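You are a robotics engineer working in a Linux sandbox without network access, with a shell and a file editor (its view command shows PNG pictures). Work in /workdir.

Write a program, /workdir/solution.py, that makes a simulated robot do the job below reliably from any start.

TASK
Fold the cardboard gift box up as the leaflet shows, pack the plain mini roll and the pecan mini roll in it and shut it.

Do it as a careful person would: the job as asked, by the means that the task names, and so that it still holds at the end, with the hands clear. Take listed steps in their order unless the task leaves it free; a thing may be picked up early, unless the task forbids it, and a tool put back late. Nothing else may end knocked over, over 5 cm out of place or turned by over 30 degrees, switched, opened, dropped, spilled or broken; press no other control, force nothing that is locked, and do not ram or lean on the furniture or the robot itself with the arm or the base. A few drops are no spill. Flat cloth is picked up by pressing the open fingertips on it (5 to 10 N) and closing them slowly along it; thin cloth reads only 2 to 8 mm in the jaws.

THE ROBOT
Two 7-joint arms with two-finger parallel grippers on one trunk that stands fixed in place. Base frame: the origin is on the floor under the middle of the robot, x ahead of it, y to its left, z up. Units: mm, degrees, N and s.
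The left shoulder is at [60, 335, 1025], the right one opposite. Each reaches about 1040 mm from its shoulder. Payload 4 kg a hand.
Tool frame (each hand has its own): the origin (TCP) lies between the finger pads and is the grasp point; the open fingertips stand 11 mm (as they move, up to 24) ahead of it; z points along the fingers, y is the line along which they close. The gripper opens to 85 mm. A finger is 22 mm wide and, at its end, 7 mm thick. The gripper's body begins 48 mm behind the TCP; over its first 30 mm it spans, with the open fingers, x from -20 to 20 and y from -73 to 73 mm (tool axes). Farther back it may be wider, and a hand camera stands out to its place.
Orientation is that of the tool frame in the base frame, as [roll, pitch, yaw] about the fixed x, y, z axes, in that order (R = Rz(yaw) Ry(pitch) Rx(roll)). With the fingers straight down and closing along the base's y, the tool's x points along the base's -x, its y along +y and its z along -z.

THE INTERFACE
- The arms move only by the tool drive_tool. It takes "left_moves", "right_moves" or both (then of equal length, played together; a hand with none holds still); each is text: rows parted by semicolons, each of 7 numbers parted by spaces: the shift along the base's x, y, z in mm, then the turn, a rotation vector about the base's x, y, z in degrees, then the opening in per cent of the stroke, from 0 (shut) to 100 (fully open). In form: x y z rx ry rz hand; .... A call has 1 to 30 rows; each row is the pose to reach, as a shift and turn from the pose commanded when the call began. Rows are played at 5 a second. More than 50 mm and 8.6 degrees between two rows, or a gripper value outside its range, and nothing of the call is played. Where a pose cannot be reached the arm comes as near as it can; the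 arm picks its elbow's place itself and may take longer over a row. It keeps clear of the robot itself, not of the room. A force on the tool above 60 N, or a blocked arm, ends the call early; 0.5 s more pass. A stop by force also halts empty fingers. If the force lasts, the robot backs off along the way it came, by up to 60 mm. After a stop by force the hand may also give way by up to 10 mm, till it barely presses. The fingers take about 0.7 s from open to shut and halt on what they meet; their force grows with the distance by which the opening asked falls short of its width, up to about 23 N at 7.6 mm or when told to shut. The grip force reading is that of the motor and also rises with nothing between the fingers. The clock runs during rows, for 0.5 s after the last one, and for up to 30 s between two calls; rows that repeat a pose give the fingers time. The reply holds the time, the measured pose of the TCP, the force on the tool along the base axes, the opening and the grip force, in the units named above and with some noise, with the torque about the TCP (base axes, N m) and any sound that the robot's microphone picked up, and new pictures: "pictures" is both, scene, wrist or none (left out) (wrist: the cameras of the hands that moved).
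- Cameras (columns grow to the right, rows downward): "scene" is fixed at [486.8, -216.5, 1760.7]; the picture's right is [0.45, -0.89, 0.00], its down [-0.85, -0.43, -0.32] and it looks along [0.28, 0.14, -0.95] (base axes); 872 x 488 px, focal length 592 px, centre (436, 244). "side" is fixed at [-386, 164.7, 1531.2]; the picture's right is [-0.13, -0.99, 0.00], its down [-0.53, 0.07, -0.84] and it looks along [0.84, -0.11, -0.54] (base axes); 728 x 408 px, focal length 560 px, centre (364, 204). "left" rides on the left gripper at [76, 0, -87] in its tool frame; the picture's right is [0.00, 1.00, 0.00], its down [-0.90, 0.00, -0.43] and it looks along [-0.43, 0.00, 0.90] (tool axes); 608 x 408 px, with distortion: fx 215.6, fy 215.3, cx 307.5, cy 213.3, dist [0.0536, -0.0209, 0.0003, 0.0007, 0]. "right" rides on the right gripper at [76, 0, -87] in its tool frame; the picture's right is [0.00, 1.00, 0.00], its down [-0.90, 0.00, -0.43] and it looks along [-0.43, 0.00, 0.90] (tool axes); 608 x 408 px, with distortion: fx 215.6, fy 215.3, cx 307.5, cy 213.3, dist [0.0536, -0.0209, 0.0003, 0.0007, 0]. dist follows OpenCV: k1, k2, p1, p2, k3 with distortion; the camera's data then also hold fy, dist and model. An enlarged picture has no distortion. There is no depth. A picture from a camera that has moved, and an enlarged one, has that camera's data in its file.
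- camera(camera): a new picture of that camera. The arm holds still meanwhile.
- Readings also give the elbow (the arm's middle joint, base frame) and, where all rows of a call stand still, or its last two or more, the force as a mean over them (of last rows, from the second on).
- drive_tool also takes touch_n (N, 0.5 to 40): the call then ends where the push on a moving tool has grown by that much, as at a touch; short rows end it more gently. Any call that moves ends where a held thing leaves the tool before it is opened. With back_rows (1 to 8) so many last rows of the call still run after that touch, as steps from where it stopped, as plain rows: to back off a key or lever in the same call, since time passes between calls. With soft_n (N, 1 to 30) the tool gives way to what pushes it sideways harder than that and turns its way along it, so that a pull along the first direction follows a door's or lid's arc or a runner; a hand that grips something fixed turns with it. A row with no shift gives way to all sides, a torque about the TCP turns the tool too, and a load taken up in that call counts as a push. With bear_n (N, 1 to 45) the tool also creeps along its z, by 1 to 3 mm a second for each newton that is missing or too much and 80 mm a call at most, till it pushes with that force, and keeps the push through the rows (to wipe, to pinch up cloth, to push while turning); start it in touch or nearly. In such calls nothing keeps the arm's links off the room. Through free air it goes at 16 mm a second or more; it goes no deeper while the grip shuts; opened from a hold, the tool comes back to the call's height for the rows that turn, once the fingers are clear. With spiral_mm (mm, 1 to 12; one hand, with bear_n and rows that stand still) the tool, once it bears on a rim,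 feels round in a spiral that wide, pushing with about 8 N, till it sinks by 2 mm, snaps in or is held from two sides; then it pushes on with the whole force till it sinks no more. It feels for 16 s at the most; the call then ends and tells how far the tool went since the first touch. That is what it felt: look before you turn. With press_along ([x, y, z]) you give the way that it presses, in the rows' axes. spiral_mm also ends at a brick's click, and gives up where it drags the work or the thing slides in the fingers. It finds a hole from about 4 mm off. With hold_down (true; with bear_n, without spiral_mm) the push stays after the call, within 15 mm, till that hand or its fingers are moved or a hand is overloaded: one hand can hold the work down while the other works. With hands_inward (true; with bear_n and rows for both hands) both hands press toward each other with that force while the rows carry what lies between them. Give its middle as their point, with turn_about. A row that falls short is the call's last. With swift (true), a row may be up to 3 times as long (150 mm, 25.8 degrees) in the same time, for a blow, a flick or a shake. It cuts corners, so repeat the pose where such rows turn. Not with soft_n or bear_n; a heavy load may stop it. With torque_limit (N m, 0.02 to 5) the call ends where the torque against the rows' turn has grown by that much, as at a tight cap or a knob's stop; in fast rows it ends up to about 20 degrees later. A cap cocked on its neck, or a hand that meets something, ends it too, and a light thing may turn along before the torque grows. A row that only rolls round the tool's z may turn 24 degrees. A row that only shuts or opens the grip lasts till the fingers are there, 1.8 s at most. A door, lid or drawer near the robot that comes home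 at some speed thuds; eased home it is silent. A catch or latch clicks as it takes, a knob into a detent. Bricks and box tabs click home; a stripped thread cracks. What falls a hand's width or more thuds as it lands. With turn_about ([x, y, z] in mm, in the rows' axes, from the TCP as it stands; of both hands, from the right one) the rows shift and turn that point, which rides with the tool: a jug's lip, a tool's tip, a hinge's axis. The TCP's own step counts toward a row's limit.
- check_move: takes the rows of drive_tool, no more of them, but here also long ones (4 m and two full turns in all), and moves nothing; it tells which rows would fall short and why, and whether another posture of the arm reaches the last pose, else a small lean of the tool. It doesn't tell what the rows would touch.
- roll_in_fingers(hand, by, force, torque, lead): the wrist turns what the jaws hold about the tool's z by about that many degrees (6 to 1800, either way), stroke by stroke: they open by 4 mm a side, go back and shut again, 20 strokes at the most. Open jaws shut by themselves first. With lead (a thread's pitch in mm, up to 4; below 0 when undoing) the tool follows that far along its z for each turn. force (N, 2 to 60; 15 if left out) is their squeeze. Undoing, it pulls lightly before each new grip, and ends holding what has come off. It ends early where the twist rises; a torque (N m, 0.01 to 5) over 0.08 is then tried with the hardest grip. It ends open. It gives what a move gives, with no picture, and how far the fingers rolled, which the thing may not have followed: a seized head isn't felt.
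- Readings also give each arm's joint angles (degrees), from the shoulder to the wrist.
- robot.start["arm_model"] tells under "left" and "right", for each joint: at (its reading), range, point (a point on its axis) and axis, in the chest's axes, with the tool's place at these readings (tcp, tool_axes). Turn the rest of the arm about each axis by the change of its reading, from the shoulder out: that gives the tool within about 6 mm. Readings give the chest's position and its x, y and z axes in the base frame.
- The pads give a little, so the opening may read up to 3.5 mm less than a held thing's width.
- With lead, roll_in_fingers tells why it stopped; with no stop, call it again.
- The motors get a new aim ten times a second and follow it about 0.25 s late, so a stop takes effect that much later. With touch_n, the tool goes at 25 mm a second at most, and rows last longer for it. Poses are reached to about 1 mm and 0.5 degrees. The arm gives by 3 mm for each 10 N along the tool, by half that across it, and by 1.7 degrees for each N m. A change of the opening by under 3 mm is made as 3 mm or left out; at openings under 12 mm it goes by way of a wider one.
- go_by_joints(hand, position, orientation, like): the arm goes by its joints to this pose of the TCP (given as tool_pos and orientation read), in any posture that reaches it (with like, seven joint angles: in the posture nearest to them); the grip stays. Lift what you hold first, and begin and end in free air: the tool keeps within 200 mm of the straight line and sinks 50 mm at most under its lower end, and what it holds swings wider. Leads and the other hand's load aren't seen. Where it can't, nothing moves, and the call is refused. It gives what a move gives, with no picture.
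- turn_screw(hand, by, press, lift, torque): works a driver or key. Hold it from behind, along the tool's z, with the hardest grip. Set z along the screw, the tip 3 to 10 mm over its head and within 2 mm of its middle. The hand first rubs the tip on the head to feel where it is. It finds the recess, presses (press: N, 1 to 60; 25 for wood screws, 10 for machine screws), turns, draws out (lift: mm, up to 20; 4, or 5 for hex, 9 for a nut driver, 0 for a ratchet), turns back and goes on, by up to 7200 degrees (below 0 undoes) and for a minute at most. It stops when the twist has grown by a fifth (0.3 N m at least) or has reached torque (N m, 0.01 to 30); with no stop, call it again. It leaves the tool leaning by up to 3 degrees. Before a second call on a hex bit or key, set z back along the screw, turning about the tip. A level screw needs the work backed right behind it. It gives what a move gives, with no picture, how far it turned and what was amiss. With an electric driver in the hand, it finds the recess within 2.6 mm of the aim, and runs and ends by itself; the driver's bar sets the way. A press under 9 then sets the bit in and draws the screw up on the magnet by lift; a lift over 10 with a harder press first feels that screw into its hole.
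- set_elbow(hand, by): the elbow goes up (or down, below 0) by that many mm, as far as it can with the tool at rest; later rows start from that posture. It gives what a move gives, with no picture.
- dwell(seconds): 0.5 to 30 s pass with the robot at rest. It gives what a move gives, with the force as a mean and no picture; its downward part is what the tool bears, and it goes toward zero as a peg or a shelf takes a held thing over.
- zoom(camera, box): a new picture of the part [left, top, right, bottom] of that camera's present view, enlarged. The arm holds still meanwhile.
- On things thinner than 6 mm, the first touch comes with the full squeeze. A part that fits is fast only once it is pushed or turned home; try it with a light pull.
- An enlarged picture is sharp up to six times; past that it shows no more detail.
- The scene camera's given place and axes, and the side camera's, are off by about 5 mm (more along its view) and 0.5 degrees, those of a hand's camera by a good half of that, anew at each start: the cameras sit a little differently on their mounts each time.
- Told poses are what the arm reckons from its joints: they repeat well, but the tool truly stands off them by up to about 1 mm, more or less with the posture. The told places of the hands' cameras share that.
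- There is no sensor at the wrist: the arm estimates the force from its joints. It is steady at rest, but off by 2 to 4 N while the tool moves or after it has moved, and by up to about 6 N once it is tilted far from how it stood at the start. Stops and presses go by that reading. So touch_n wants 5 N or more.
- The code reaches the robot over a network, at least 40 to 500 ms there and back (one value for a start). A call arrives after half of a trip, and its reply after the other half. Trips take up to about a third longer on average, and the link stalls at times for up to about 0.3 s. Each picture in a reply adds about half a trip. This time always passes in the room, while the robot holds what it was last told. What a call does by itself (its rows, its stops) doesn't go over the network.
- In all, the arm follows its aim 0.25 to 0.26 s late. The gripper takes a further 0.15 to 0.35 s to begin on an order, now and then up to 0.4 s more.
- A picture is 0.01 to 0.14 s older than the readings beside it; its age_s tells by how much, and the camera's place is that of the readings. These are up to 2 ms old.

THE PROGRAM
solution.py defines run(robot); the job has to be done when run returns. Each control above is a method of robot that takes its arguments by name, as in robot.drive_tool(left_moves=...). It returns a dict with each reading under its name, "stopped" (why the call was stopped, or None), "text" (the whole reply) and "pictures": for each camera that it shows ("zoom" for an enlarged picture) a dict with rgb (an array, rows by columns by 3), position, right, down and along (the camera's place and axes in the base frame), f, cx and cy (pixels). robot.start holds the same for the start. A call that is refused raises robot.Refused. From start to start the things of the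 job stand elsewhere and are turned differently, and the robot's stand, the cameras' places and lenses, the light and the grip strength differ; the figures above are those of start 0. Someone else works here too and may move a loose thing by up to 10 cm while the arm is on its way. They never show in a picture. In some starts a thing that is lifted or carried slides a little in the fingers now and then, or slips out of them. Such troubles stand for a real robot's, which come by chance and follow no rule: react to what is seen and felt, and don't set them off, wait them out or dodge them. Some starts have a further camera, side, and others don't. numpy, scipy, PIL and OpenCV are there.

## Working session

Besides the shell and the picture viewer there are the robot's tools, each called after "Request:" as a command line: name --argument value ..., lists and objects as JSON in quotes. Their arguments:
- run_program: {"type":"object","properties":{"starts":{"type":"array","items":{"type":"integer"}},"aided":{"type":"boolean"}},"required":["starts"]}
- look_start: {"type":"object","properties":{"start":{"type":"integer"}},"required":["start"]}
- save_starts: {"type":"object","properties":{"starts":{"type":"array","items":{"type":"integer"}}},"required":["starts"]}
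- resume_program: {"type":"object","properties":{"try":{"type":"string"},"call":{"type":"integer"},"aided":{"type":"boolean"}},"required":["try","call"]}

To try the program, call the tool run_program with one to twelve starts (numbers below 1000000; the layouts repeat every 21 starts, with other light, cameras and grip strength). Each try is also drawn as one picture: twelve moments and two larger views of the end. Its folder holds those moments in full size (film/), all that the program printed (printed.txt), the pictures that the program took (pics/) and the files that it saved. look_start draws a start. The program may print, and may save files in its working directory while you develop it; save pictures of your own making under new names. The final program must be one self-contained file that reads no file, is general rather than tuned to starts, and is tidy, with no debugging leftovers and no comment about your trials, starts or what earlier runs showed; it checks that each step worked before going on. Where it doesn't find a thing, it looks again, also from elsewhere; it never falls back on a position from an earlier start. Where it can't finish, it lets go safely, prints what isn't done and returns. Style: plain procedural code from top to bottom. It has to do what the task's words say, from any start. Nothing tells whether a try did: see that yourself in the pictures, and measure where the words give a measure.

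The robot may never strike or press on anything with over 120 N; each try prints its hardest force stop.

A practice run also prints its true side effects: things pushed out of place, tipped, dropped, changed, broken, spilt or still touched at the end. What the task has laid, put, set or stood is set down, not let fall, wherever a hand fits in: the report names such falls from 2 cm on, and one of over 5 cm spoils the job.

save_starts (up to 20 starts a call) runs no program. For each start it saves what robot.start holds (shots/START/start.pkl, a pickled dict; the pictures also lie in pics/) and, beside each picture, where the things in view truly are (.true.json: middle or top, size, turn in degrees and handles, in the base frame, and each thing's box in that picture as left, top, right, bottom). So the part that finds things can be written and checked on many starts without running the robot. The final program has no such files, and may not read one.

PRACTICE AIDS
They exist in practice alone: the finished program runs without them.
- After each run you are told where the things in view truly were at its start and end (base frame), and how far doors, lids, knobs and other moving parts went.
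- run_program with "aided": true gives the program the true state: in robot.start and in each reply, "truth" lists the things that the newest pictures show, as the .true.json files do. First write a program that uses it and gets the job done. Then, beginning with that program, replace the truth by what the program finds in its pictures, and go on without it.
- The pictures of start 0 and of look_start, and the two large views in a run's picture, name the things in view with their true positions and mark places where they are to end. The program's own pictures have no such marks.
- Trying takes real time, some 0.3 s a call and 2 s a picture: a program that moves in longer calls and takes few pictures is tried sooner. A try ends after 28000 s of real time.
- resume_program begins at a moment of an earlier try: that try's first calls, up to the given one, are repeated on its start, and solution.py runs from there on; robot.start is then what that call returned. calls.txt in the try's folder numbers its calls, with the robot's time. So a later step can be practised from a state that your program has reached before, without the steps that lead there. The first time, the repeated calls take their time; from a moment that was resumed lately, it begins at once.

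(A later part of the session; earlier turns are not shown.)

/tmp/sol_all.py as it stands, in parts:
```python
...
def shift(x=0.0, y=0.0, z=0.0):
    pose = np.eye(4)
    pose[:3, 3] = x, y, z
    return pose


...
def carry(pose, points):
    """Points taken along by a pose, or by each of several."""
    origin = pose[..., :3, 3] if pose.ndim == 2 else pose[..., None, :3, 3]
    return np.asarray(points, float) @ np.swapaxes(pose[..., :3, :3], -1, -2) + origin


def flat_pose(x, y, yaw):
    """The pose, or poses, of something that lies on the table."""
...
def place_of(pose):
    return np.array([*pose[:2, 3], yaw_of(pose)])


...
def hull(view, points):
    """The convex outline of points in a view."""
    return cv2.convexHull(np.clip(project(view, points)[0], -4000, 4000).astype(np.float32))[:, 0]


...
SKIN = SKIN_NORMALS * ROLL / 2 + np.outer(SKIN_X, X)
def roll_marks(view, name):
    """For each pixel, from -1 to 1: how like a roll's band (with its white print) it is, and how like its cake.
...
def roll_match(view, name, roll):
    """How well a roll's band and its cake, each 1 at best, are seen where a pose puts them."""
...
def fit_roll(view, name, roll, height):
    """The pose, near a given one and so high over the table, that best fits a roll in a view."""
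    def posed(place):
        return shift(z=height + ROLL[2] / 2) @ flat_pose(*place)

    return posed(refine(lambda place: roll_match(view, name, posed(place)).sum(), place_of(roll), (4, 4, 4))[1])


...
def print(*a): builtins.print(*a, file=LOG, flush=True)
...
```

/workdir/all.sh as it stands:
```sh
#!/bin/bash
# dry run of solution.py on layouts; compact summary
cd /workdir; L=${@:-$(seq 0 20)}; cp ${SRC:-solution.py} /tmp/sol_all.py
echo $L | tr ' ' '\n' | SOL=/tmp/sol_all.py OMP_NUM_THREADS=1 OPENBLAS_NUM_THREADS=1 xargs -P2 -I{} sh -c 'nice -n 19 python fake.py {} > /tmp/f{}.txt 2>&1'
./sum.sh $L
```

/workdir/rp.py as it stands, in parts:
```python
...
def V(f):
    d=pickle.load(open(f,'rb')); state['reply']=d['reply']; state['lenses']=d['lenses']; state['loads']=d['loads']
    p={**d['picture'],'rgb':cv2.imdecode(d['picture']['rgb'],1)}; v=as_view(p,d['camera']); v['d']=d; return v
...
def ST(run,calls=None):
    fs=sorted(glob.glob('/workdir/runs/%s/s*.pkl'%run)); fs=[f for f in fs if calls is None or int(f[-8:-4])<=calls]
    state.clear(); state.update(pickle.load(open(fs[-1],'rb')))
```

```bash
cd /workdir; cat lib/g_rolls.py; (./all.sh 0 6 12 16 > /tmp/all.out 2>&1 &)
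```

```text
# ---------------------------------------------------------------- packing

def roll_grasp(grasp, opening=37.0, depth=9.0):
    """The hand's pose on a roll, leaning across it and along it, as deep as the lower finger allows at an opening."""
    cross, along, spin = grasp
    short = max(-depth, ((opening / 2 + 7) * abs(np.sin(np.radians(cross))) - 18.5) / np.cos(np.radians(cross)))
    return (turn(X, cross) @ shift(-along / 8, 0, short + PAD / 2 * abs(np.sin(np.radians(along))))
            @ turn(Y, along) @ aim((0, 0, tip(opening)), -Z, Y) @ turn(Z, spin))


def way_in(grasp):
    """The way (roll frame) from which the fingers come down on a roll."""
    return turn(X, grasp[0])[:3, 2]


ROCKING = np.array([turn(Y, degrees, 14 * Z) for degrees in (-4, 4)])


def grasps(names, roll, crosses, alongs):
    """The ways to pick up a roll, with some rolls not counted as obstacles, best first: cost, hand and grasp."""
    choices = list(itertools.product(crosses, alongs, (0, 180)))
    runs = np.array([[*roll_grasp(grasp, depth=12) @ ROCKING, shift(*(way_in(grasp) * 50)) @ roll_grasp(grasp)]
                     for grasp in choices])
    return sorted((cost + abs(grasp[0]) / 8 + abs(grasp[1]) / 30, hand, grasp) for hand in HANDS
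                  for cost, grasp in zip(strain(hand, roll @ runs, 50, obstacles(*names), 731), choices) if cost < IMPOSSIBLE)


def ease(*arguments):
    """The cost of the best of those ways."""
    return min([IMPOSSIBLE] + [cost for cost, _, _ in grasps(*arguments)])


def squeeze(hand):
    """The grip force, as a mean of a few readings."""
    return np.mean([call("dwell", seconds=0.5)[hand + "_grip_force"] for _ in range(3)])


def set_jaws(hand, opening):
    """Bring empty jaws to an opening that they keep when something soft spreads them.

    They squeeze hard on whatever holds them wider than asked. So a little more is asked for once they are there,
    a change that is too small to be made.
    """
    grip(hand, opening)
    grip(hand, width(hand) + 1.1)


def pick_up(name, roll, hand, grasp, newtons):
    """Rock jaws that are slightly too narrow down over a roll, and raise it a little. Tells where the hand took it."""
    way, before = way_in(grasp), shift(*(way_in(grasp) * 50)) @ roll_grasp(grasp)
    opening = np.hypot(ROLL[1] * way[2], ROLL[2] * way[1]) - 5.7
    park(OTHER[hand])
    travel(hand, shift(z=25) @ roll @ before, 58)
    state["busy"].add(hand)
    for _ in range(4):
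        roll = check_roll(name, roll, hand)
        move(hand, roll @ before)
        set_jaws(hand, opening)
        deep = roll_grasp(grasp, opening, 12)
        move(hand, roll @ shift(*(26 * way)) @ deep)
        move(hand, *[roll @ shift(*(far * way)) @ deep @ ROCKING[far % 2] for far in range(25, 0, -1)], roll @ deep, swing=8.5)
        crept = band_offset(look(hand), name, roll)
        nudge(hand, 10 * Z, step=4)
        held = squeeze(hand)
        if held > newtons:
            del state["blocks"][name]
            state["loads"][hand] = np.linalg.inv(roll_grasp(grasp)) @ shift(crept)
            return roll @ roll_grasp(grasp)
        nudge(hand, -7 * Z, step=4)
        grip(hand, 46)
        move(hand, roll @ before, shift(z=25) @ roll @ before, opening=[46, 58], step=20)
        opening -= min(2.4, (1.9 - held) / 0.55)
    raise Trouble("the fingers did not get the %s roll" % name)


def set_down(name, hand, pose, loose, opening, way):
    """Lower a roll to where the hand is to leave it, and draw the fingers off."""
    if squeeze(hand) < 0.45:
        del state["loads"][hand]
        raise Trouble("the %s roll slipped out" % name)
    move(hand, shift(z=8) @ pose, step=20)
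    move(hand, pose, step=4)
    move(hand, *[loose] * 3, opening=opening)
    del state["loads"][hand]
    nudge(hand, 55 * way, step=15)


def bring_nearer(name, roll, hand, grasp):
    """Move a roll that is too far off to be taken from above to a nearer place on the table."""
    held, blocks = roll_grasp(grasp), obstacles(name)
    places = np.mgrid[-300:301:30, -300:301:30, -40:41:20].reshape(3, -1).T
    goals = shift(z=19) @ flat_pose(*(places + (*roll[:2, 3], yaw_of(roll))).T)
    room = np.minimum(look_up("free", carry(goals, ROLL_CORE)), look_up("inside", carry(goals, ROLL_CORE))).min(-1)
    costs = np.linalg.norm(places / (200, 200, 60), axis=1) + shortfall((room - 30) / 40)
    best = (IMPOSSIBLE, None)
    for k in np.argsort(costs):
        if costs[k] > best[0] - 0.3:
            break
        way = np.array(between(roll, goals[k], 25)) @ shift(z=10)
        cost = costs[k] + strain(hand, np.r_[way[len(way) // 2:], [goals[k]]] @ held, 50, blocks, reach=731)
        cost += shortfall((min(block_gap(carry(way, ROLL_CORE), block, 21) for block in blocks) - 10) / 20)
        if cost < best[0]:
            best = min(best, (cost + ease([name], goals[k], [0], (-15, 0, 15)), goals[k]), key=lambda entry: entry[0])
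    if best[1] is None:
        raise Trouble("there is no nearer place for the %s roll" % name)
    pick_up(name, roll, hand, grasp, 0.8)
    pose = best[1] @ held
    move(hand, shift(z=max(10, (state["aim"][hand] - pose)[2, 3])) @ pose, step=14, swing=4)
    set_down(name, hand, pose, best[1] @ roll_grasp(grasp, 46), 46, best[1][:3, :3] @ way_in(grasp))
    note_roll(name, best[1])


def board_drag(board, way, *besides):
    """The cost, the hand and its pose with which a fingertip, set down clear of the rolls, slides the board some way."""
    blocks = obstacles(*BANDS, *besides)
    path = carry(np.array(between(board, shift(*way) @ board, 25)), BOARD_TOP).reshape(-1, 1, 1, 3)
    fresh = path[block_gap(path, (board, BOARD_TOP[0], BOARD_TOP[-1]), 0) > 45]
    room = min(look_up("free", fresh).min(initial=99), look_up("inside", path).min() + 15,
               *[block_gap(fresh, block, 15).min(initial=99) for block in blocks])
    poses = board @ np.array([fingertip((x, 10 * side, BOARD), 90 * side + aside, lean, roll)
                              for x, side, aside, lean, roll in itertools.product(
                                  range(-12, 13, 4), (-1, 1), (0, -15, 15), (30, 40, 45, 50, 55), (0, 180))])
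    fingers = carry(poses, [(x, 0, z) for x in (-PAD / 2, PAD / 2) for z in (tip(0), 5, -15)])[:, None]
    costs = shortfall((room - 5) / 25) + sum(shortfall((block_gap(fingers, state["blocks"][name], 0) - 10) / 10)
                                             for name in BANDS if name in state["blocks"])
    runs = np.array([shift(*(part * way + rise * Z)) for part in (0, 0.5, 1) for rise in (0, 50)]) @ poses[:, None]
    costs = np.array([costs + strain(hand, runs, 0, blocks) for hand in HANDS])
    side, k = np.unravel_index(costs.argmin(), costs.shape)
    return costs[side, k], HANDS[side], poses[k]


def drag_board(board, way):
    cost, hand, pose = board_drag(board, way)
    if cost >= IMPOSSIBLE:
        raise Trouble("the serving board cannot be moved")
    park(OTHER[hand])
    travel(hand, shift(z=50) @ pose, 0)
    state["busy"].add(hand)
    move(hand, shift(z=-6) @ pose, step=10)
    state["board"] = shift(*way) @ board
    nudge(hand, way, step=8)
    nudge(hand, 56 * Z, step=15)


def draw_board(roll):
    """Put the carton aside, and draw the board nearer with the rolls on it. Tells whether there is room for that."""
    board = find_board(*[roll @ shift(x) for x in (-80, 80)])
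    riders = [state["blocks"][name][0] for name in BANDS if name in state["blocks"] and on_board(state["blocks"][name][0])]
    options = [(IMPOSSIBLE * len(riders), None, None)]
    for way in sorted(np.mgrid[-270:-29:30, -180:181:45, :1].reshape(3, -1).T, key=np.linalg.norm):
        cost = np.linalg.norm(way) / 200 + sum(
            ease([*BANDS, "carton"], shift(*way) @ rider, range(-20, 21, 10), range(-45, 46, 15)) for rider in riders)
        if cost < options[-1][0]:
            drag, _, pose = board_drag(board, way, "carton")
            if drag < IMPOSSIBLE and cost + drag < options[-1][0]:
                options.append((cost + drag, way, pose))
    _, way, pose = options[-1]
    if way is None:
        return False
    swept = np.r_[carry(board, BOARD_TOP), carry(pose, HAND_BALLS[:11, :3])]
    swept = np.r_[swept, swept + way, carry(state.setdefault("board's place", board), BOARD_TOP)]
    state["lane"] = distance_to(painted(MAP.shape, cv2.convexHull(cells(swept).astype(np.float32))[:, 0]))
    arrange(ways_into_tray((0, 0, 0)))
    drag_board(find_board(board), way)
    inspect()
    return True


def return_board():
    """Slide the board back to where it stood."""
    for _ in range(3):
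        board = find_board(state["board"], state["board's place"])
        way = (state["board's place"] - board)[:3, 3]
        if np.linalg.norm(way) < 15:
            del state["board"]
            state["lane"] = NO_LANE
            return
        drag_board(board, way)
        let_go()


def ways_into_tray(grasp):
    """Ways to lay a roll in the carton: at the back or, if the other one lies there, at the front."""
    place = -18 if any(other[1, 3] > 5 for other in state["packed"].values()) else 35
    return [[[(shift(0, y, z) @ turn(Z, spin) @ roll_grasp(grasp), 42)
              for y, z in ((-25, 95), (place, 95), (place, CARD + 20))]] for spin in (0, 180)]


def direct_grasp(name, roll):
    """The hand and the grasp, or None, with which a roll is best taken from where it lies into the carton."""
    best = (np.inf, None)
    for cost, hand, grasp in grasps([name], roll, (0, -10, 10), range(-30, 31, 15)):
        if cost < min(5, best[0] - 1):
            with suppress(Trouble):
                best = min(best, (cost + choose(ways_into_tray(grasp), (), (), [], [hand])["cost"], (hand, grasp)))
    return best[1]


def pack_roll(name):
    """Get a roll within easy reach, and lay it in the carton."""
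    for _ in range(4):
        roll = find_roll(name)
        if name in state["packed"]:
            return
        direct = direct_grasp(name, roll)
        if direct:
            break
        far = grasps([name], roll, np.arange(-35, 36, 2.5), range(-50, 51, 5))
        if on_board(roll) and (not far or abs(far[0][2][0]) > 20) and draw_board(roll):
            continue
        if not far:
            raise Trouble("the %s roll is out of reach" % name)
        bring_nearer(name, roll, *far[0][1:])
    else:
        raise Trouble("the %s roll does not come within reach" % name)
    hand, grasp = direct
    stroke, = arrange(ways_into_tray(grasp), hands=[hand])["way"]
    origin = pick_up(name, roll, hand, grasp, 1.25)
    # The lid's wings come down close beside the roll's ends, so it has to lie in the middle.
    before, over, down = [pose @ np.linalg.inv(state["loads"][hand] @ roll_grasp(grasp)) for pose, _ in stroke]
    try:
        nudge(hand, 58 * Z, step=15)
        travel(hand, state["box"] @ before)
        glance(hand)
    except Trouble:
        travel(hand, shift(z=68) @ origin)
        set_down(name, hand, origin, origin, 50, Z)
        raise
    work(hand, over, step=20)
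    set_down(name, hand, *[state["box"] @ down] * 2, 43, Z)
```

```bash
cd /workdir; sleep 230; cat /tmp/all.out; for n in 0 6 12 16; do tail -2 /tmp/f$n.txt | cut -c1-200; done
```

```text
SEEN #749 [501. 126. 150.] None BW 89/-99 LID 90/-99 FL 90/-99 ('plain', array([-0., 37.,  0.])) ('pecan', array([  0., -16.,   1.]))
start 0 calls 588 sim 1217 cpu 147.2
SEEN #758 [397. 173. -45.] None BW 89/-99 LID 90/-99 FL 90/-99 ('plain', array([  -0.,   37., -179.])) ('pecan', array([  -0.,  -17., -180.]))
start 6 calls 594 sim 1230 cpu 155.6
```

Request:
run_program --starts '[46,65,81,82]' --aided true

```text
start 46: the program ran to its end; ended at 1347 s after 717 calls; force stops 0; side effects: none; picture: runs/096_start46/film.png
truly, at the start (base frame, mm): cardboard gift box middle [583.0, -18.0, 741.0], turned -170.0 degrees; plain mini roll middle [850.0, -222.0, 767.0], turned -63.0 degrees; cardboard gift box inside top [583.0, -20.0, 743.0], turned -170.0 degrees; pecan mini roll middle [923.0, -365.0, 767.0], turned -63.0 degrees; cardboard gift box inner wall middle [559.0, 121.0, 741.0], turned to -0.0 degrees (shut 90.0, open 0.0); cardboard gift box wall top middle [564.0, 94.0, 741.0], turned to -0.0 degrees (shut 90.0, open 0.0); cardboard gift box front wall middle [568.0, 67.0, 741.0], turned to -0.0 degrees (shut 90.0, open 0.0); cardboard gift box right front ear middle [461.0, 49.0, 741.0], turned to -0.0 degrees (shut 90.0, open 0.0); cardboard gift box left front ear middle [675.0, 86.0, 741.0], turned to -0.0 degrees (shut 90.0, open 0.0); cardboard gift box right side middle [476.0, -37.0, 741.0], turned to 0.0 degrees (shut 90.0, open 0.0); leaflet middle [773.0, 233.0, 873.0], turned -36.0 degrees; cardboard gift box left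 side middle [690.0, 0.0, 741.0], turned to 0.0 degrees (shut 90.0, open 0.0); cardboard gift box back wall middle [597.0, -104.0, 741.0], turned to -0.0 degrees (shut 90.0, open 0.0); cardboard gift box right back ear middle [490.0, -121.0, 741.0], turned to 0.0 degrees (shut 90.0, open 0.0); cardboard gift box left back ear middle [704.0, -85.0, 741.0], turned to 0.0 degrees (shut 90.0, open 0.0); cardboard gift box right lid wing middle [515.0, -203.0, 741.0], turned to 0.0 degrees (shut 90.0, open 0.0)
truly, at the end (base frame, mm): cardboard gift box middle [448.0, -23.0, 741.0], turned -59.0 degrees; plain mini roll middle [480.0, -6.0, 762.0], turned 121.0 degrees; cardboard gift box inside top [450.0, -22.0, 743.0], turned -59.0 degrees; pecan mini roll middle [436.0, -37.0, 762.0], turned 122.0 degrees
truly, parts that move: cardboard gift box inner wall turns from 90 (shut) to 0 (open) degrees: -0 at the start, -0.2 to 123.6 on the way, 85.5 at the end; cardboard gift box wall top turns from 90 (shut) to 0 (open) degrees: -0 at the start, -0.5 to 94.2 on the way, 93.7 at the end; cardboard gift box front wall turns from 90 (shut) to 0 (open) degrees: -0 at the start, -1.3 to 90.6 on the way, 89.4 at the end; cardboard gift box right front ear turns from 90 (shut) to 0 (open) degrees: -0 at the start, -27.9 to 150 on the way, 89.6 at the end; cardboard gift box left front ear turns from 90 (shut) to 0 (open) degrees: -0 at the start, -22.2 to 149.9 on the way, 89.6 at the end; cardboard gift box right side turns from 90 (shut) to 0 (open) degrees: 0 at the start, 0 to 146.8 on the way, 89.7 at the end; cardboard gift box left side turns from 90 (shut) to 0 (open) degrees: 0 at the start, 0 to 144.2 on the way, 89.7 at the end; cardboard gift box back wall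 turns from 90 (shut) to 0 (open) degrees: -0 at the start, -0.9 to 87.6 on the way, 87.6 at the end

start 65: the program ran to its end; ended at 1541 s after 735 calls; force stops 0; side effects: none; picture: runs/096_start65/film.png
truly, at the start (base frame, mm): cardboard gift box middle [637.0, 271.0, 741.0], turned 52.0 degrees; plain mini roll middle [801.0, -49.0, 767.0], turned -21.0 degrees; cardboard gift box inside top [636.0, 272.0, 743.0], turned 52.0 degrees; pecan mini roll middle [950.0, -106.0, 767.0], turned -21.0 degrees; cardboard gift box right lid wing middle [562.0, 452.0, 741.0], turned to 0.0 degrees (shut 90.0, open 0.0); cardboard gift box lid middle [505.0, 373.0, 741.0], turned to -0.0 degrees (shut 90.0, open 0.0); cardboard gift box back wall middle [569.0, 324.0, 741.0], turned to -0.0 degrees (shut 90.0, open 0.0); cardboard gift box right back ear middle [636.0, 409.0, 741.0], turned to 0.0 degrees (shut 90.0, open 0.0); cardboard gift box lid flap middle [445.0, 420.0, 741.0], turned to 0.0 degrees (shut 90.0, open 0.0); cardboard gift box left lid wing middle [443.0, 298.0, 741.0], turned to 0.0 degrees (shut 90.0, open 0.0); cardboard gift box right side middle [704.0, 356.0, 741.0], turned to 0.0 degrees (shut 90.0, open 0.0); cardboard gift box left back ear middle [503.0, 238.0, 741.0], turned to 0.0 degrees (shut 90.0, open 0.0); cardboard gift box left side middle [570.0, 185.0, 741.0], turned to 0.0 degrees (shut 90.0, open 0.0); leaflet middle [859.0, 432.0, 873.0], turned -38.0 degrees; cardboard gift box front wall middle [705.0, 218.0, 741.0], turned to -0.0 degrees (shut 90.0, open 0.0); cardboard gift box right front ear middle [773.0, 303.0, 741.0], turned to -0.0 degrees (shut 90.0, open 0.0)
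truly, at the end (base frame, mm): cardboard gift box middle [488.0, 164.0, 741.0], turned -45.0 degrees; plain mini roll middle [509.0, 189.0, 762.0], turned 135.0 degrees; cardboard gift box inside top [489.0, 165.0, 743.0], turned -45.0 degrees; pecan mini roll middle [953.0, -107.0, 767.0], turned -21.0 degrees; cardboard gift box left lid wing middle [533.0, 316.0, 819.0], turned to 101.2 degrees (shut 90.0, open 0.0); cardboard gift box lid flap middle [623.0, 299.0, 856.0], turned to 58.5 degrees (shut 90.0, open 0.0)
truly, parts that move: cardboard gift box right lid wing turns from 90 (shut) to 0 (open) degrees: 0 at the start, 0 to 169 on the way, 99.6 at the end; cardboard gift box lid turns from 90 (shut) to 0 (open) degrees: -0 at the start, -0.8 to 10.4 on the way, 0.1 at the end; cardboard gift box back wall turns from 90 (shut) to 0 (open) degrees: -0 at the start, -1.3 to 87.8 on the way, 35.7 at the end; cardboard gift box right back ear turns from 90 (shut) to 0 (open) degrees: 0 at the start, -26.1 to 150.2 on the way, 87.3 at the end; cardboard gift box lid flap turns from 90 (shut) to 0 (open) degrees: 0 at the start, -1.5 to 102.7 on the way, 58.5 at the end; cardboard gift box left lid wing turns from 90 (shut) to 0 (open) degrees: 0 at the start, 0 to 172 on the way, 101.2 at the end; cardboard gift box right side turns from 90 (shut) to 0 (open) degrees: 0 at the start, 0 to 145.6 on the way, 89.6 at the end; cardboard gift box left back ear turns from 90 (shut) to 0 (open) degrees: 0 at the start, -47.5 to 150.1 on the way, 87.1 at the end

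start 81: the program ran to its end; ended at 1340 s after 695 calls; force stops 0; side effects: none; picture: runs/096_start81/film.png
truly, at the start (base frame, mm): cardboard gift box middle [488.0, 153.0, 741.0], turned 58.0 degrees; plain mini roll middle [778.0, 49.0, 767.0], turned -111.0 degrees; cardboard gift box inside top [487.0, 154.0, 743.0], turned 58.0 degrees; pecan mini roll middle [721.0, -100.0, 767.0], turned -111.0 degrees; cardboard gift box left front ear middle [504.0, 15.0, 741.0], turned to -0.0 degrees (shut 90.0, open 0.0); cardboard gift box left side middle [430.0, 61.0, 741.0], turned to 0.0 degrees (shut 90.0, open 0.0); cardboard gift box right back ear middle [474.0, 291.0, 741.0], turned to 0.0 degrees (shut 90.0, open 0.0); cardboard gift box inner wall middle [608.0, 77.0, 741.0], turned to -0.0 degrees (shut 90.0, open 0.0); cardboard gift box right side middle [546.0, 245.0, 741.0], turned to 0.0 degrees (shut 90.0, open 0.0); cardboard gift box wall top middle [584.0, 92.0, 741.0], turned to -0.0 degrees (shut 90.0, open 0.0); cardboard gift box back wall middle [415.0, 199.0, 741.0], turned to -0.0 degrees (shut 90.0, open 0.0); cardboard gift box right lid wing middle [396.0, 326.0, 741.0], turned to 0.0 degrees (shut 90.0, open 0.0); cardboard gift box front wall middle [561.0, 107.0, 741.0], turned to -0.0 degrees (shut 90.0, open 0.0); narrow serving board middle [750.0, -25.0, 744.0], turned 159.0 degrees; cardboard gift box lid middle [347.0, 243.0, 741.0], turned to -0.0 degrees (shut 90.0, open 0.0); cardboard gift box right front ear middle [620.0, 198.0, 741.0], turned to -0.0 degrees (shut 90.0, open 0.0)
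truly, at the end (base frame, mm): cardboard gift box middle [465.0, 221.0, 741.0], turned -43.0 degrees; plain mini roll middle [491.0, 246.0, 762.0], turned 137.0 degrees; cardboard gift box inside top [466.0, 223.0, 743.0], turned -43.0 degrees; pecan mini roll middle [452.0, 209.0, 762.0], turned -43.0 degrees; cardboard gift box left back ear middle [464.0, 303.0, 766.0], turned to 89.4 degrees (shut 90.0, open 0.0); cardboard gift box left lid wing middle [412.0, 277.0, 771.0], turned to 99.4 degrees (shut 90.0, open 0.0); cardboard gift box left side middle [404.0, 279.0, 766.0], turned to 89.8 degrees (shut 90.0, open 0.0)
truly, parts that move: cardboard gift box left front ear turns from 90 (shut) to 0 (open) degrees: -0 at the start, -38.1 to 150.5 on the way, 89.6 at the end; cardboard gift box left side turns from 90 (shut) to 0 (open) degrees: 0 at the start, 0 to 149.2 on the way, 89.8 at the end; cardboard gift box right back ear turns from 90 (shut) to 0 (open) degrees: 0 at the start, -27.9 to 150.3 on the way, 89.4 at the end; cardboard gift box inner wall turns from 90 (shut) to 0 (open) degrees: -0 at the start, -0.6 to 126.3 on the way, 85.7 at the end; cardboard gift box right side turns from 90 (shut) to 0 (open) degrees: 0 at the start, 0 to 146.8 on the way, 89.8 at the end; cardboard gift box wall top turns from 90 (shut) to 0 (open) degrees: -0 at the start, -0.4 to 95.1 on the way, 93.5 at the end; cardboard gift box back wall turns from 90 (shut) to 0 (open) degrees: -0 at the start, -1.5 to 87.6 on the way, 87.6 at the end; cardboard gift box right lid wing turns from 90 (shut) to 0 (open) degrees: 0 at the start, 0 to 170.4 on the way, 99.6 at the end

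start 82: the program ran to its end; ended at 1842 s after 872 calls; force stops 0; side effects: none; picture: runs/096_start82/film.png
truly, at the start (base frame, mm): cardboard gift box middle [696.0, 270.0, 741.0], turned 47.0 degrees; plain mini roll middle [659.0, -273.0, 767.0], turned 98.0 degrees; cardboard gift box inside top [695.0, 271.0, 743.0], turned 47.0 degrees; pecan mini roll middle [636.0, -115.0, 767.0], turned 98.0 degrees; cardboard gift box left lid wing middle [505.0, 313.0, 741.0], turned to 0.0 degrees (shut 90.0, open 0.0); cardboard gift box left back ear middle [560.0, 248.0, 741.0], turned to 0.0 degrees (shut 90.0, open 0.0); cardboard gift box lid middle [573.0, 383.0, 741.0], turned to -0.0 degrees (shut 90.0, open 0.0); cardboard gift box lid flap middle [517.0, 435.0, 741.0], turned to -0.0 degrees (shut 90.0, open 0.0); cardboard gift box left side middle [623.0, 190.0, 741.0], turned to 0.0 degrees (shut 90.0, open 0.0); cardboard gift box back wall middle [633.0, 329.0, 741.0], turned to -0.0 degrees (shut 90.0, open 0.0); narrow serving board middle [647.0, -194.0, 744.0], turned 8.0 degrees; cardboard gift box right lid wing middle [637.0, 457.0, 741.0], turned to 0.0 degrees (shut 90.0, open 0.0); cardboard gift box left front ear middle [688.0, 131.0, 741.0], turned to 0.0 degrees (shut 90.0, open 0.0); cardboard gift box right back ear middle [707.0, 408.0, 741.0], turned to 0.0 degrees (shut 90.0, open 0.0); cardboard gift box front wall middle [760.0, 212.0, 741.0], turned to -0.0 degrees (shut 90.0, open 0.0); cardboard gift box right side middle [770.0, 350.0, 741.0], turned to -0.0 degrees (shut 90.0, open 0.0)
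truly, at the end (base frame, mm): cardboard gift box middle [671.0, 150.0, 741.0], turned 43.0 degrees; cardboard gift box inside top [670.0, 152.0, 743.0], turned 43.0 degrees; pecan mini roll middle [684.0, 139.0, 762.0], turned -137.0 degrees; cardboard gift box back wall middle [628.0, 196.0, 766.0], turned to 87.7 degrees (shut 90.0, open 0.0); cardboard gift box left back ear middle [590.0, 154.0, 766.0], turned to 89.4 degrees (shut 90.0, open 0.0); cardboard gift box right back ear middle [672.0, 232.0, 766.0], turned to 89.4 degrees (shut 90.0, open 0.0); cardboard gift box lid middle [666.0, 155.0, 787.0], turned to 95.4 degrees (shut 90.0, open 0.0); narrow serving board middle [651.0, -194.0, 744.0], turned 8.0 degrees
truly, parts that move: cardboard gift box left lid wing turns from 90 (shut) to 0 (open) degrees: 0 at the start, 0 to 167.2 on the way, 97.4 at the end; cardboard gift box left back ear turns from 90 (shut) to 0 (open) degrees: 0 at the start, -27.9 to 150 on the way, 89.4 at the end; cardboard gift box lid turns from 90 (shut) to 0 (open) degrees: -0 at the start, -0.8 to 95.4 on the way, 95.4 at the end; cardboard gift box lid flap turns from 90 (shut) to 0 (open) degrees: -0 at the start, -2 to 102.7 on the way, 84.2 at the end; cardboard gift box left side turns from 90 (shut) to 0 (open) degrees: 0 at the start, 0 to 146.3 on the way, 89.7 at the end; cardboard gift box back wall turns from 90 (shut) to 0 (open) degrees: -0 at the start, -0.9 to 87.8 on the way, 87.7 at the end; cardboard gift box right lid wing turns from 90 (shut) to 0 (open) degrees: 0 at the start, 0 to 172 on the way, 100.9 at the end; cardboard gift box left front ear turns from 90 (shut) to 0 (open) degrees: 0 at the start, -27.9 to 150 on the way, 89.6 at the end
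```

```bash
cd /workdir; cat /tmp/all.out; cat tr.sh; ./tr.sh 096; for s in 46 65 81 82; do echo == $s; grep -E 'crept|squeeze|check|find ' runs/096_start$s/log.txt | cut -c1-150; tail -2 runs/096_start$s/log.txt | cut -c1-250; done
```

```text
0 slides 5 worst 2.8 calls 588 sim 1217 cpu 147.2 
6 slides 6 worst 3.0 calls 594 sim 1230 cpu 155.6 
12 slides 5 worst 3.0 calls 576 sim 1207 cpu 137.9 
16 slides 8 worst 3.0 calls 652 sim 1361 cpu 175.4 
#!/bin/bash
# tr.sh RUN : troubles of each start of a run
for d in /workdir/runs/$1_start*; do echo "--- ${d##*start}: $(grep -c ^again $d/log.txt) again"; grep -E "Could|Giving|STOP|MEET|at its end|agreement 0.[0-7]" $d/log.txt | grep -v "left the tool" | cut -c1-${2:-150} | uniq -c | head -8; done
--- 46: 0 again
      1     right hand out of reach, approached as far as the arm can: row 7 (row 7: joint 6, 7 at its end (1 is at the shoulder); short by 8.0 mm and 4.0 deg
--- 65: 0 again
      1   agreement 0.77 right
      4 Could not pack the pecan roll: the pecan roll is not where it was.
      1 Giving up: the hands cannot pack the pecan roll. Not done: pack the pecan roll; shut the lid.
--- 81: 0 again
      1     left hand out of reach, approached as far as the arm can: row 1 (row 1: joint 1, 7 at its end (1 is at the shoulder); short by 6.0 mm and 5.0 degr
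--- 82: 0 again
      1     STOP stopped in row 1 (right hand): the arm was blocked (hand on something outside); the commanded pose i
      1 Could not fold in the flap: a move ended early: stopped in row 1 (right hand): the arm was blocked (hand on something outside); the commanded pose is 
      1     STOP stopped in row 2 (right hand): the arm was blocked (hand on something outside); the commanded pose i
      1 Could not fold in the flap: a move ended early: stopped in row 2 (right hand): the arm was blocked (hand on something outside); the commanded pose is 
      1     STOP stopped in row 2 (right hand): the arm was blocked (hand on something outside); the commanded pose i
      1 Could not fold in the flap: a move ended early: stopped in row 2 (right hand): the arm was blocked (hand on something outside); the commanded pose is 
== 46
  find plain [ 850. -222.  117.] 767.0 [0.7 0.2 0.  0.  0. ]
  check plain [ 1.3 -0.7  0.   0.5  0. ]
   crept 6.0 [ 0.7  1.   1.  -0.5  2. ]
   squeeze 2.1 36.8
   squeeze 1.9 36.8
  find pecan [ 923. -364.  115.] 767.0 [ 0.   0.   0.  -1.5  0. ]
  find pecan [ 744. -320.  116.] 767.0 [-0.2  0.7  0.  -1.5  0. ]
  check pecan [ 0.2  0.4  0.  -1.5  0. ]
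   crept 7.5 [ 1.2 -0.4  0.  -0.5  0. ]
   squeeze 2.1 36.8
   squeeze 2.2 36.8
stroke #701 | l[-30. -25.  71.] e[-0.4  0.6  0.2] F[0.9 2.3 3.6] w63.7 | box[-1.  1.  1.] y0 t0 LID=94 FL=86
SEEN #714 [448. -25. -59.] [ 1.2 -1.2 -0. ] WT 86/94 IW 94/86 BW 86/88 LID 90/95 FL 90/85 ('plain', array([  1.,  37., 180.])) ('pecan', array([   5.,  -16., -178.]))
== 65
  find plain [800. -46. 160.] 767.0 [-2.2  2.9  0.   0.5  0. ]
  check plain [-1.7 -1.2  0.  -0.5  0. ]
   crept -2.0 [-0.4  0.7  0.  -0.5  0. ]
   squeeze 1.1 37.2
  check plain [-1.4 -0.5  0.  -1.   0. ]
   crept -2.0 [-1.1  0.9  0.   0.   1. ]
   squeeze 1.6 36.0
   squeeze 1.9 36.0
  find pecan [ 954. -103.  160.] 767.0 [-0.5  4.1  0.   0.5  0. ]
  find pecan [ 954. -104.  160.] 767.0 [-0.3  3.6  0.   0.5  0. ]
  find pecan [ 954. -103.  159.] 767.0 [-1.   3.9  0.   0.   0. ]
  find pecan [ 954. -104.  159.] 767.0 [-0.8  3.4  0.   0.   0. ]
== pack the pecan roll
Giving up: the hands cannot pack the pecan roll. Not done: pack the pecan roll; shut the lid.
== 81
  find plain [779.  50.  68.] 767.0 [-0.8  0.8  0.  -0.5  0. ]
  check plain [-0.5 -0.2  0.   0.   0. ]
   crept -4.5 [ 1.2 -1.3  1.   0.   3. ]
   squeeze 1.7 37.2
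   squeeze 1.7 37.2
  find pecan [722. -99.  68.] 767.0 [-0.2  0.5  0.  -0.5  0. ]
  check pecan [ 0.1  1.1  0.  -0.5  0. ]
   crept 0.0 [ 0.5  0.2  0.  -0.5  0. ]
   squeeze 1.6 37.2
   squeeze 2.2 37.2
stroke #681 | l[-29. -26.  71.] e[ 0.8 -0.2  0.2] F[-0.7  0.   1.7] w64.0 | box[-1.  2.  1.] y0 t0 LID=93 FL=87
SEEN #693 [465. 221. -43.] [ 0.  -0.3  0.2] WT 86/94 IW 94/86 BW 86/88 LID 90/94 FL 90/85 ('plain', array([   2.,   37., -180.])) ('pecan', array([  -1.,  -17., -180.]))
== 82
  find plain [ 658. -272.   98.] 767.0 [1.1 0.4 0.  0.  0. ]
  check plain [1.6 0.3 0.  1.  0. ]
   crept 2.5 [1.1 0.7 0.  0.  1. ]
   squeeze 2.5 36.8
   squeeze 2.5 36.8
  find pecan [ 636. -115.   98.] 767.0 [ 1.  -0.1  0.   0.   0. ]
  check pecan [-2.1 -0.2  0.   0.   0. ]
   crept 1.5 [-1.4  0.9  0.   0.   0. ]
   squeeze 1.9 37.2
   squeeze 2.0 37.2
stroke #860 | l[ 30. -25.  71.] e[-0.1  0.2  0.4] F[-0.1  3.1  0.8] w64.4 | box[0. 1. 1.] y0 t0 LID=94 FL=86
SEEN #871 [672. 149.  43.] [ 0.1 -1.8  0.3] WT 86/93 IW 94/86 BW 85/88 LID 90/95 FL 90/84 LW 89/97 ('plain', array([ 1., 38., -1.])) ('pecan', array([  2., -18.,   0.]))
```

View /workdir/runs/096_start65/film.png

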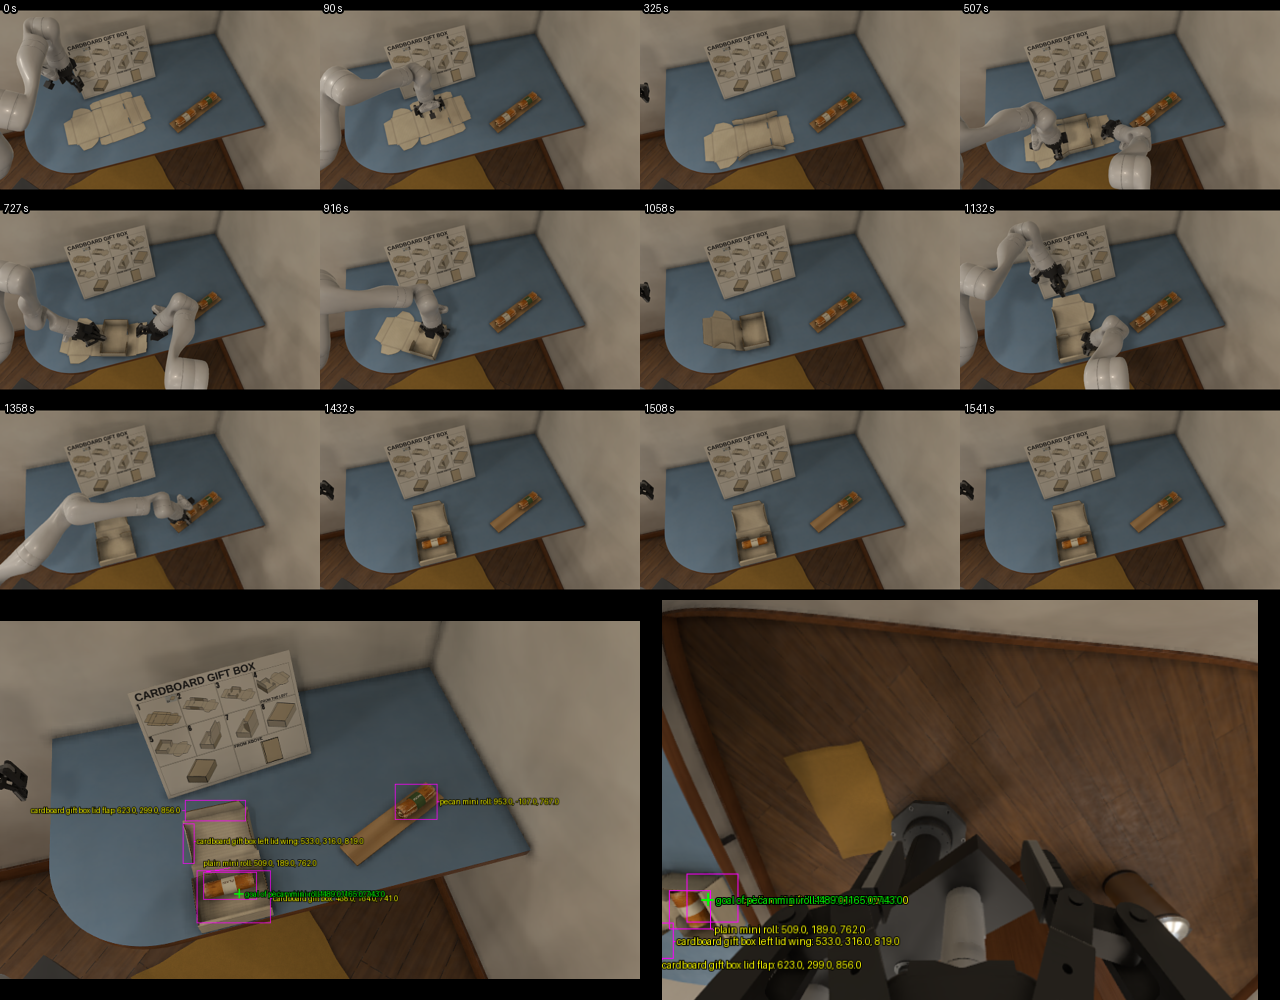

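```bash
cd /workdir; tail -32 runs/096_start65/log.txt | cut -c1-200; ls runs/096_start65/v*.pkl | tail -12; cat rp.py
```

```text
PLAN 1.5 left 0
  check plain [-1.7 -1.2  0.  -0.5  0. ]
   crept -2.0 [-0.4  0.7  0.  -0.5  0. ]
   squeeze 1.1 37.2
  check plain [-1.4 -0.5  0.  -1.   0. ]
   crept -2.0 [-1.1  0.9  0.   0.   1. ]
   squeeze 1.6 36.0
  glance l [-2.5 -4.7  0.1]
   squeeze 1.9 36.0
SEEN #662 [485. 164. -45.] [-2.5 -1.7 -0.1] WT 86/94 IW 94/85 ('plain', array([  -2.,   33., -180.]))
== pack the pecan roll
  find pecan [ 954. -103.  160.] 767.0 [-0.5  4.1  0.   0.5  0. ]
DIRECT None
Could not pack the pecan roll: the pecan roll is not where it was.
SEEN #680 [485. 164. -45.] [-2.6 -1.7 -0.1] WT 86/94 IW 94/85 ('plain', array([  -2.,   33., -179.]))
== pack the pecan roll
  find pecan [ 954. -104.  160.] 767.0 [-0.3  3.6  0.   0.5  0. ]
DIRECT None
Could not pack the pecan roll: the pecan roll is not where it was.
SEEN #698 [485. 164. -45.] [-2.2 -1.3 -0.1] WT 86/94 IW 94/85 ('plain', array([  -2.,   33., -180.]))
== pack the pecan roll
  find pecan [ 954. -103.  159.] 767.0 [-1.   3.9  0.   0.   0. ]
DIRECT None
Could not pack the pecan roll: the pecan roll is not where it was.
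SEEN #716 [485. 164. -45.] [-2.1 -1.5  0. ] WT 86/94 IW 94/85 ('plain', array([ -2.,  33., 180.]))
== pack the pecan roll
  find pecan [ 954. -104.  159.] 767.0 [-0.8  3.4  0.   0.   0. ]
DIRECT None
Could not pack the pecan roll: the pecan roll is not where it was.
SEEN #733 [485. 164. -45.] [-2.5 -1.4 -0.1] WT 86/94 IW 94/85 ('plain', array([ -2.,  33., 180.]))
== pack the pecan roll
Giving up: the hands cannot pack the pecan roll. Not done: pack the pecan roll; shut the lid.
runs/096_start65/v0695_scene.pkl
runs/096_start65/v0698_left.pkl
runs/096_start65/v0701_scene.pkl
runs/096_start65/v0704_right.pkl
runs/096_start65/v0707_right.pkl
runs/096_start65/v0713_scene.pkl
runs/096_start65/v0716_left.pkl
runs/096_start65/v0719_scene.pkl
runs/096_start65/v0722_right.pkl
runs/096_start65/v0724_right.pkl
runs/096_start65/v0730_scene.pkl
runs/096_start65/v0733_left.pkl
"""replay saved views: exec(open('/workdir/rp.py').read()); V(run,calls,cam); ST(run,calls)"""
import os,pickle,glob; os.chdir('/tmp')
exec(open('/workdir/solution.py').read()); import builtins; print=builtins.print; as_view=_as_view; agreement=_agreement
def fresh():
    state.clear(); state.update(clicks=0,busy=set(),holder=None,loads={},lenses={},whites={},blocks=dict(MAST),folds={},packed={})
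def V(f):
    d=pickle.load(open(f,'rb')); state['reply']=d['reply']; state['lenses']=d['lenses']; state['loads']=d['loads']
    p={**d['picture'],'rgb':cv2.imdecode(d['picture']['rgb'],1)}; v=as_view(p,d['camera']); v['d']=d; return v
def files(run,pat='*'): return sorted(glob.glob('/workdir/runs/%s/v%s.pkl'%(run,pat)))
def ST(run,calls=None):
    fs=sorted(glob.glob('/workdir/runs/%s/s*.pkl'%run)); fs=[f for f in fs if calls is None or int(f[-8:-4])<=calls]
    state.clear(); state.update(pickle.load(open(fs[-1],'rb')))
```

```bash
cd /workdir; grep -n -B14 -A6 'arm was blocked' runs/096_start82/log.txt | cut -c1-220 | head -110
```

```text
162-  glance l [-0.6 -0.8  0.2]
163-press #586 | l[ 43. -22.  29.] e[-2.6 -4.5 18.1] F[ 0.9  3.4 21.5] w0.0 | r[-475.  238.  321.] e[0.9 0.1 0.1] F[ 0.5 -0.5 -2.1] w0.0 | box[ 1. -2.  2.] y0 t0 BW=39
164-  glance r [1.2 2.9 0.4]
165-stroke #592 | r[ -6.  43. 210.] e[-0.4 -0.1  0.2] F[ 0.6  0.5 -0.8] w40.7 | box[-1. -3.  2.] y0 t0 RBE=89 BW=84 LID=7 LBE=89
166-stroke #593 | r[ -6.  62. 170.] e[ 0.1 -0.   1.1] F[-1.   0.5 -0.8] w14.8 | box[-1. -3.  1.] y0 t0
167-stroke #609 | r[-25. 195. 200.] e[0.8 0.2 0.7] F[-0.4 -0.1  0.8] w44.0 | box[-1. -4.  1.] y0 t0 LID=1 RW=102 BW=43 LBE=87 RBE=87
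168-SEEN #615 [679.  74.  90.] [-0.6 -0.7  0.3] BW 39/43 RW 98/102
169-== fold in the flap
170-PLAN 3.0 left 1 [675. 150.  45.] slide
171-  glance l [-0.9 -0.6  0.2]
172-SEEN #632 [675. 150.  45.] [ 0.4 -1.2 -0.2] FL 20/1
173-== fold in the flap
174-PLAN 0.4 left 1
175-  glance r [1.6 1.9 0.1]
176:    STOP stopped in row 1 (right hand): the arm was blocked (hand on something outside); the commanded pose i
177:Could not fold in the flap: a move ended early: stopped in row 1 (right hand): the arm was blocked (hand on something outside); the commanded pose is now the measured one.
178-SEEN #654 [689. 144.  47.] [-0.1 -1.  -0. ] WT 86/93 IW 94/86 BW 35/40 FL 20/1
179-== fold in the flap
180-PLAN 0.3 left 1
181-  glance r [ 0.7  1.4 -0.1]
182:    STOP stopped in row 2 (right hand): the arm was blocked (hand on something outside); the commanded pose i
183:Could not fold in the flap: a move ended early: stopped in row 2 (right hand): the arm was blocked (hand on something outside); the commanded pose is now the measured one.
184-SEEN #675 [708. 141.  45.] [-0.1 -0.8 -0.2] WT 86/94 IW 94/86 FL 19/1
185-== fold in the flap
186-PLAN 1.7 left 1
187-  glance r [ 0.9  1.8 -0.2]
188:    STOP stopped in row 2 (right hand): the arm was blocked (hand on something outside); the commanded pose i
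189:Could not fold in the flap: a move ended early: stopped in row 2 (right hand): the arm was blocked (hand on something outside); the commanded pose is now the measured one.
190-SEEN #695 [723. 136.  47.] [ 0.2 -0.8 -0.1] WT 86/93 IW 94/86 BW 34/38 FL 17/1
191-== fold in the flap
192-PLAN 2.5 left 1 [700. 125.  45.] slide
193-  glance l [-0.4 -1.2  0.1]
194-SEEN #709 [699. 126.  45.] [ 0.2 -1.   0.1] WT 86/93 IW 94/86 FL 16/1
195-== fold in the flap
```

```bash
cd /workdir; cat > /tmp/a.py <<'E'
exec(open('/workdir/rp.py').read())
run='096_start65'
ST(run,716)
ims=[]
for c in ('0722_right','0724_right'):
    v=V('/workdir/runs/%s/v%s.pkl'%(run,c))
    t=v['d']['truth']['pecan mini roll']
    T=shift(z=t['centre'][2]-740)@flat_pose(*t['centre'][:2],t['yaw'])
    r=shift(z=27)@flat_pose(954,-104,159)
    s=fit_roll(v,'pecan',r,8)
    print(c,place_of(T),place_of(s),roll_match(v,'pecan',s),roll_match(v,'pecan',T),v['position'],v['axes'][2])
    im=v['rgb'].astype(np.uint8).copy()
    for P,col in ((T,(0,255,0)),(s,(255,0,0))):
        cv2.polylines(im,[hull(v,carry(P,SKIN)).astype(np.int32)],True,col,1)
    b,ck=roll_marks(v,'pecan')
    ims.append(np.hstack([im,np.dstack([(b+1)*127,(ck+1)*127,v['clear']*100]).astype(np.uint8)]))
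cv2.imwrite('/workdir/my/a.png',np.vstack(ims)[...,::-1])
E
python /tmp/a.py; sed -n 195,215p runs/096_start82/log.txt | cut -c1-220; sed -n 632,645p runs/096_start82/calls.txt | cut -c1-400
```

```text
0722_right [ 953. -107.  -21.] [ 953.5 -103.5  159. ] [0.8 0.6] [0.7 0.6] [ 893.5 -118.2  987.6] [ 0.   0.1 -1. ]
0724_right [ 953. -107.  -21.] [ 955.5 -100.   159. ] [-0.   0.6] [-0.   0.6] [ 916.6 -127.1  966.9] [ 0.5  0.  -0.9]
== fold in the flap
PLAN 0.4 left 1
  glance r [1.4 1.5 0. ]
press #721 | r[  1. -25.  38.] e[10.8 -3.  32.2] F[ 1.9 -1.5 28.9] w0.0 | l[  6. 378. 320.] e[-0.8  0.4  0.6] F[-0.1  0.1 -0.1] w85.3 | box[ 1. -3.  1.] y0 t0 IW=85 WT=95 LS=90 BW=38
  glance l [0.  0.2 0.3]
stroke #726 | l[ 25.  44. 211.] e[0.4 0.3 0.2] F[ 0.9  1.3 -0.7] w42.4 | box[-1. -0.  2.] y0 t0 BW=85 LBE=89 RBE=89 LID=6
stroke #727 | l[ 26.  62. 201.] e[0.9 0.4 0.1] F[-0.3  1.3 -1.2] w15.3 | box[-1. -0.  2.] y0 t0 BW=83
stroke #729 | l[ 26. 191.  92.] e[ 0.7  0.  -0.2] F[ 4.5 -0.4  1.9] w3.2 | box[-1. -0.  1.] y0 t0 FL=103 LID=1 LBE=87 RBE=88
stroke #731 | l[ 25. 159. 182.] e[ 0.4 -0.5 -0.3] F[2.3 0.1 0. ] w48.4 | box[-1. -0.  1.] y0 t0 FL=58 BW=39
SEEN #739 [693. 121.  45.] [ 0.2 -1.2  0.4] WT 86/95 IW 94/85 FL 60/58
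== pack the plain roll
  find plain [ 658. -272.   98.] 767.0 [1.1 0.4 0.  0.  0. ]
DIRECT ('right', (0, -30, 180))
PLAN 0.2 right 0
  check plain [1.6 0.3 0.  1.  0. ]
   crept 2.5 [1.1 0.7 0.  0.  1. ]
   squeeze 2.5 36.8
  glance r [ 0.1 -0.3  0.7]
   squeeze 2.5 36.8
SEEN #773 [693. 121.  45.] [ 0.5 -1.1  0.3] WT 86/94 IW 94/85 ('plain', array([ 1., 38.,  0.]))
== pack the pecan roll
632 1342.3 s camera
633 1347.9 s drive_tool
634 1350.1 s drive_tool
635 1352.9 s drive_tool
636 1355.4 s drive_tool
637 1355.7 s camera
638 1356.2 s camera
639 1358.5 s drive_tool
640 1360.0 s drive_tool
641 1361.4 s drive_tool
642 1362.8 s drive_tool
643 1363.9 s drive_tool
644 1365.1 s drive_tool
645 1366.6 s drive_tool
```

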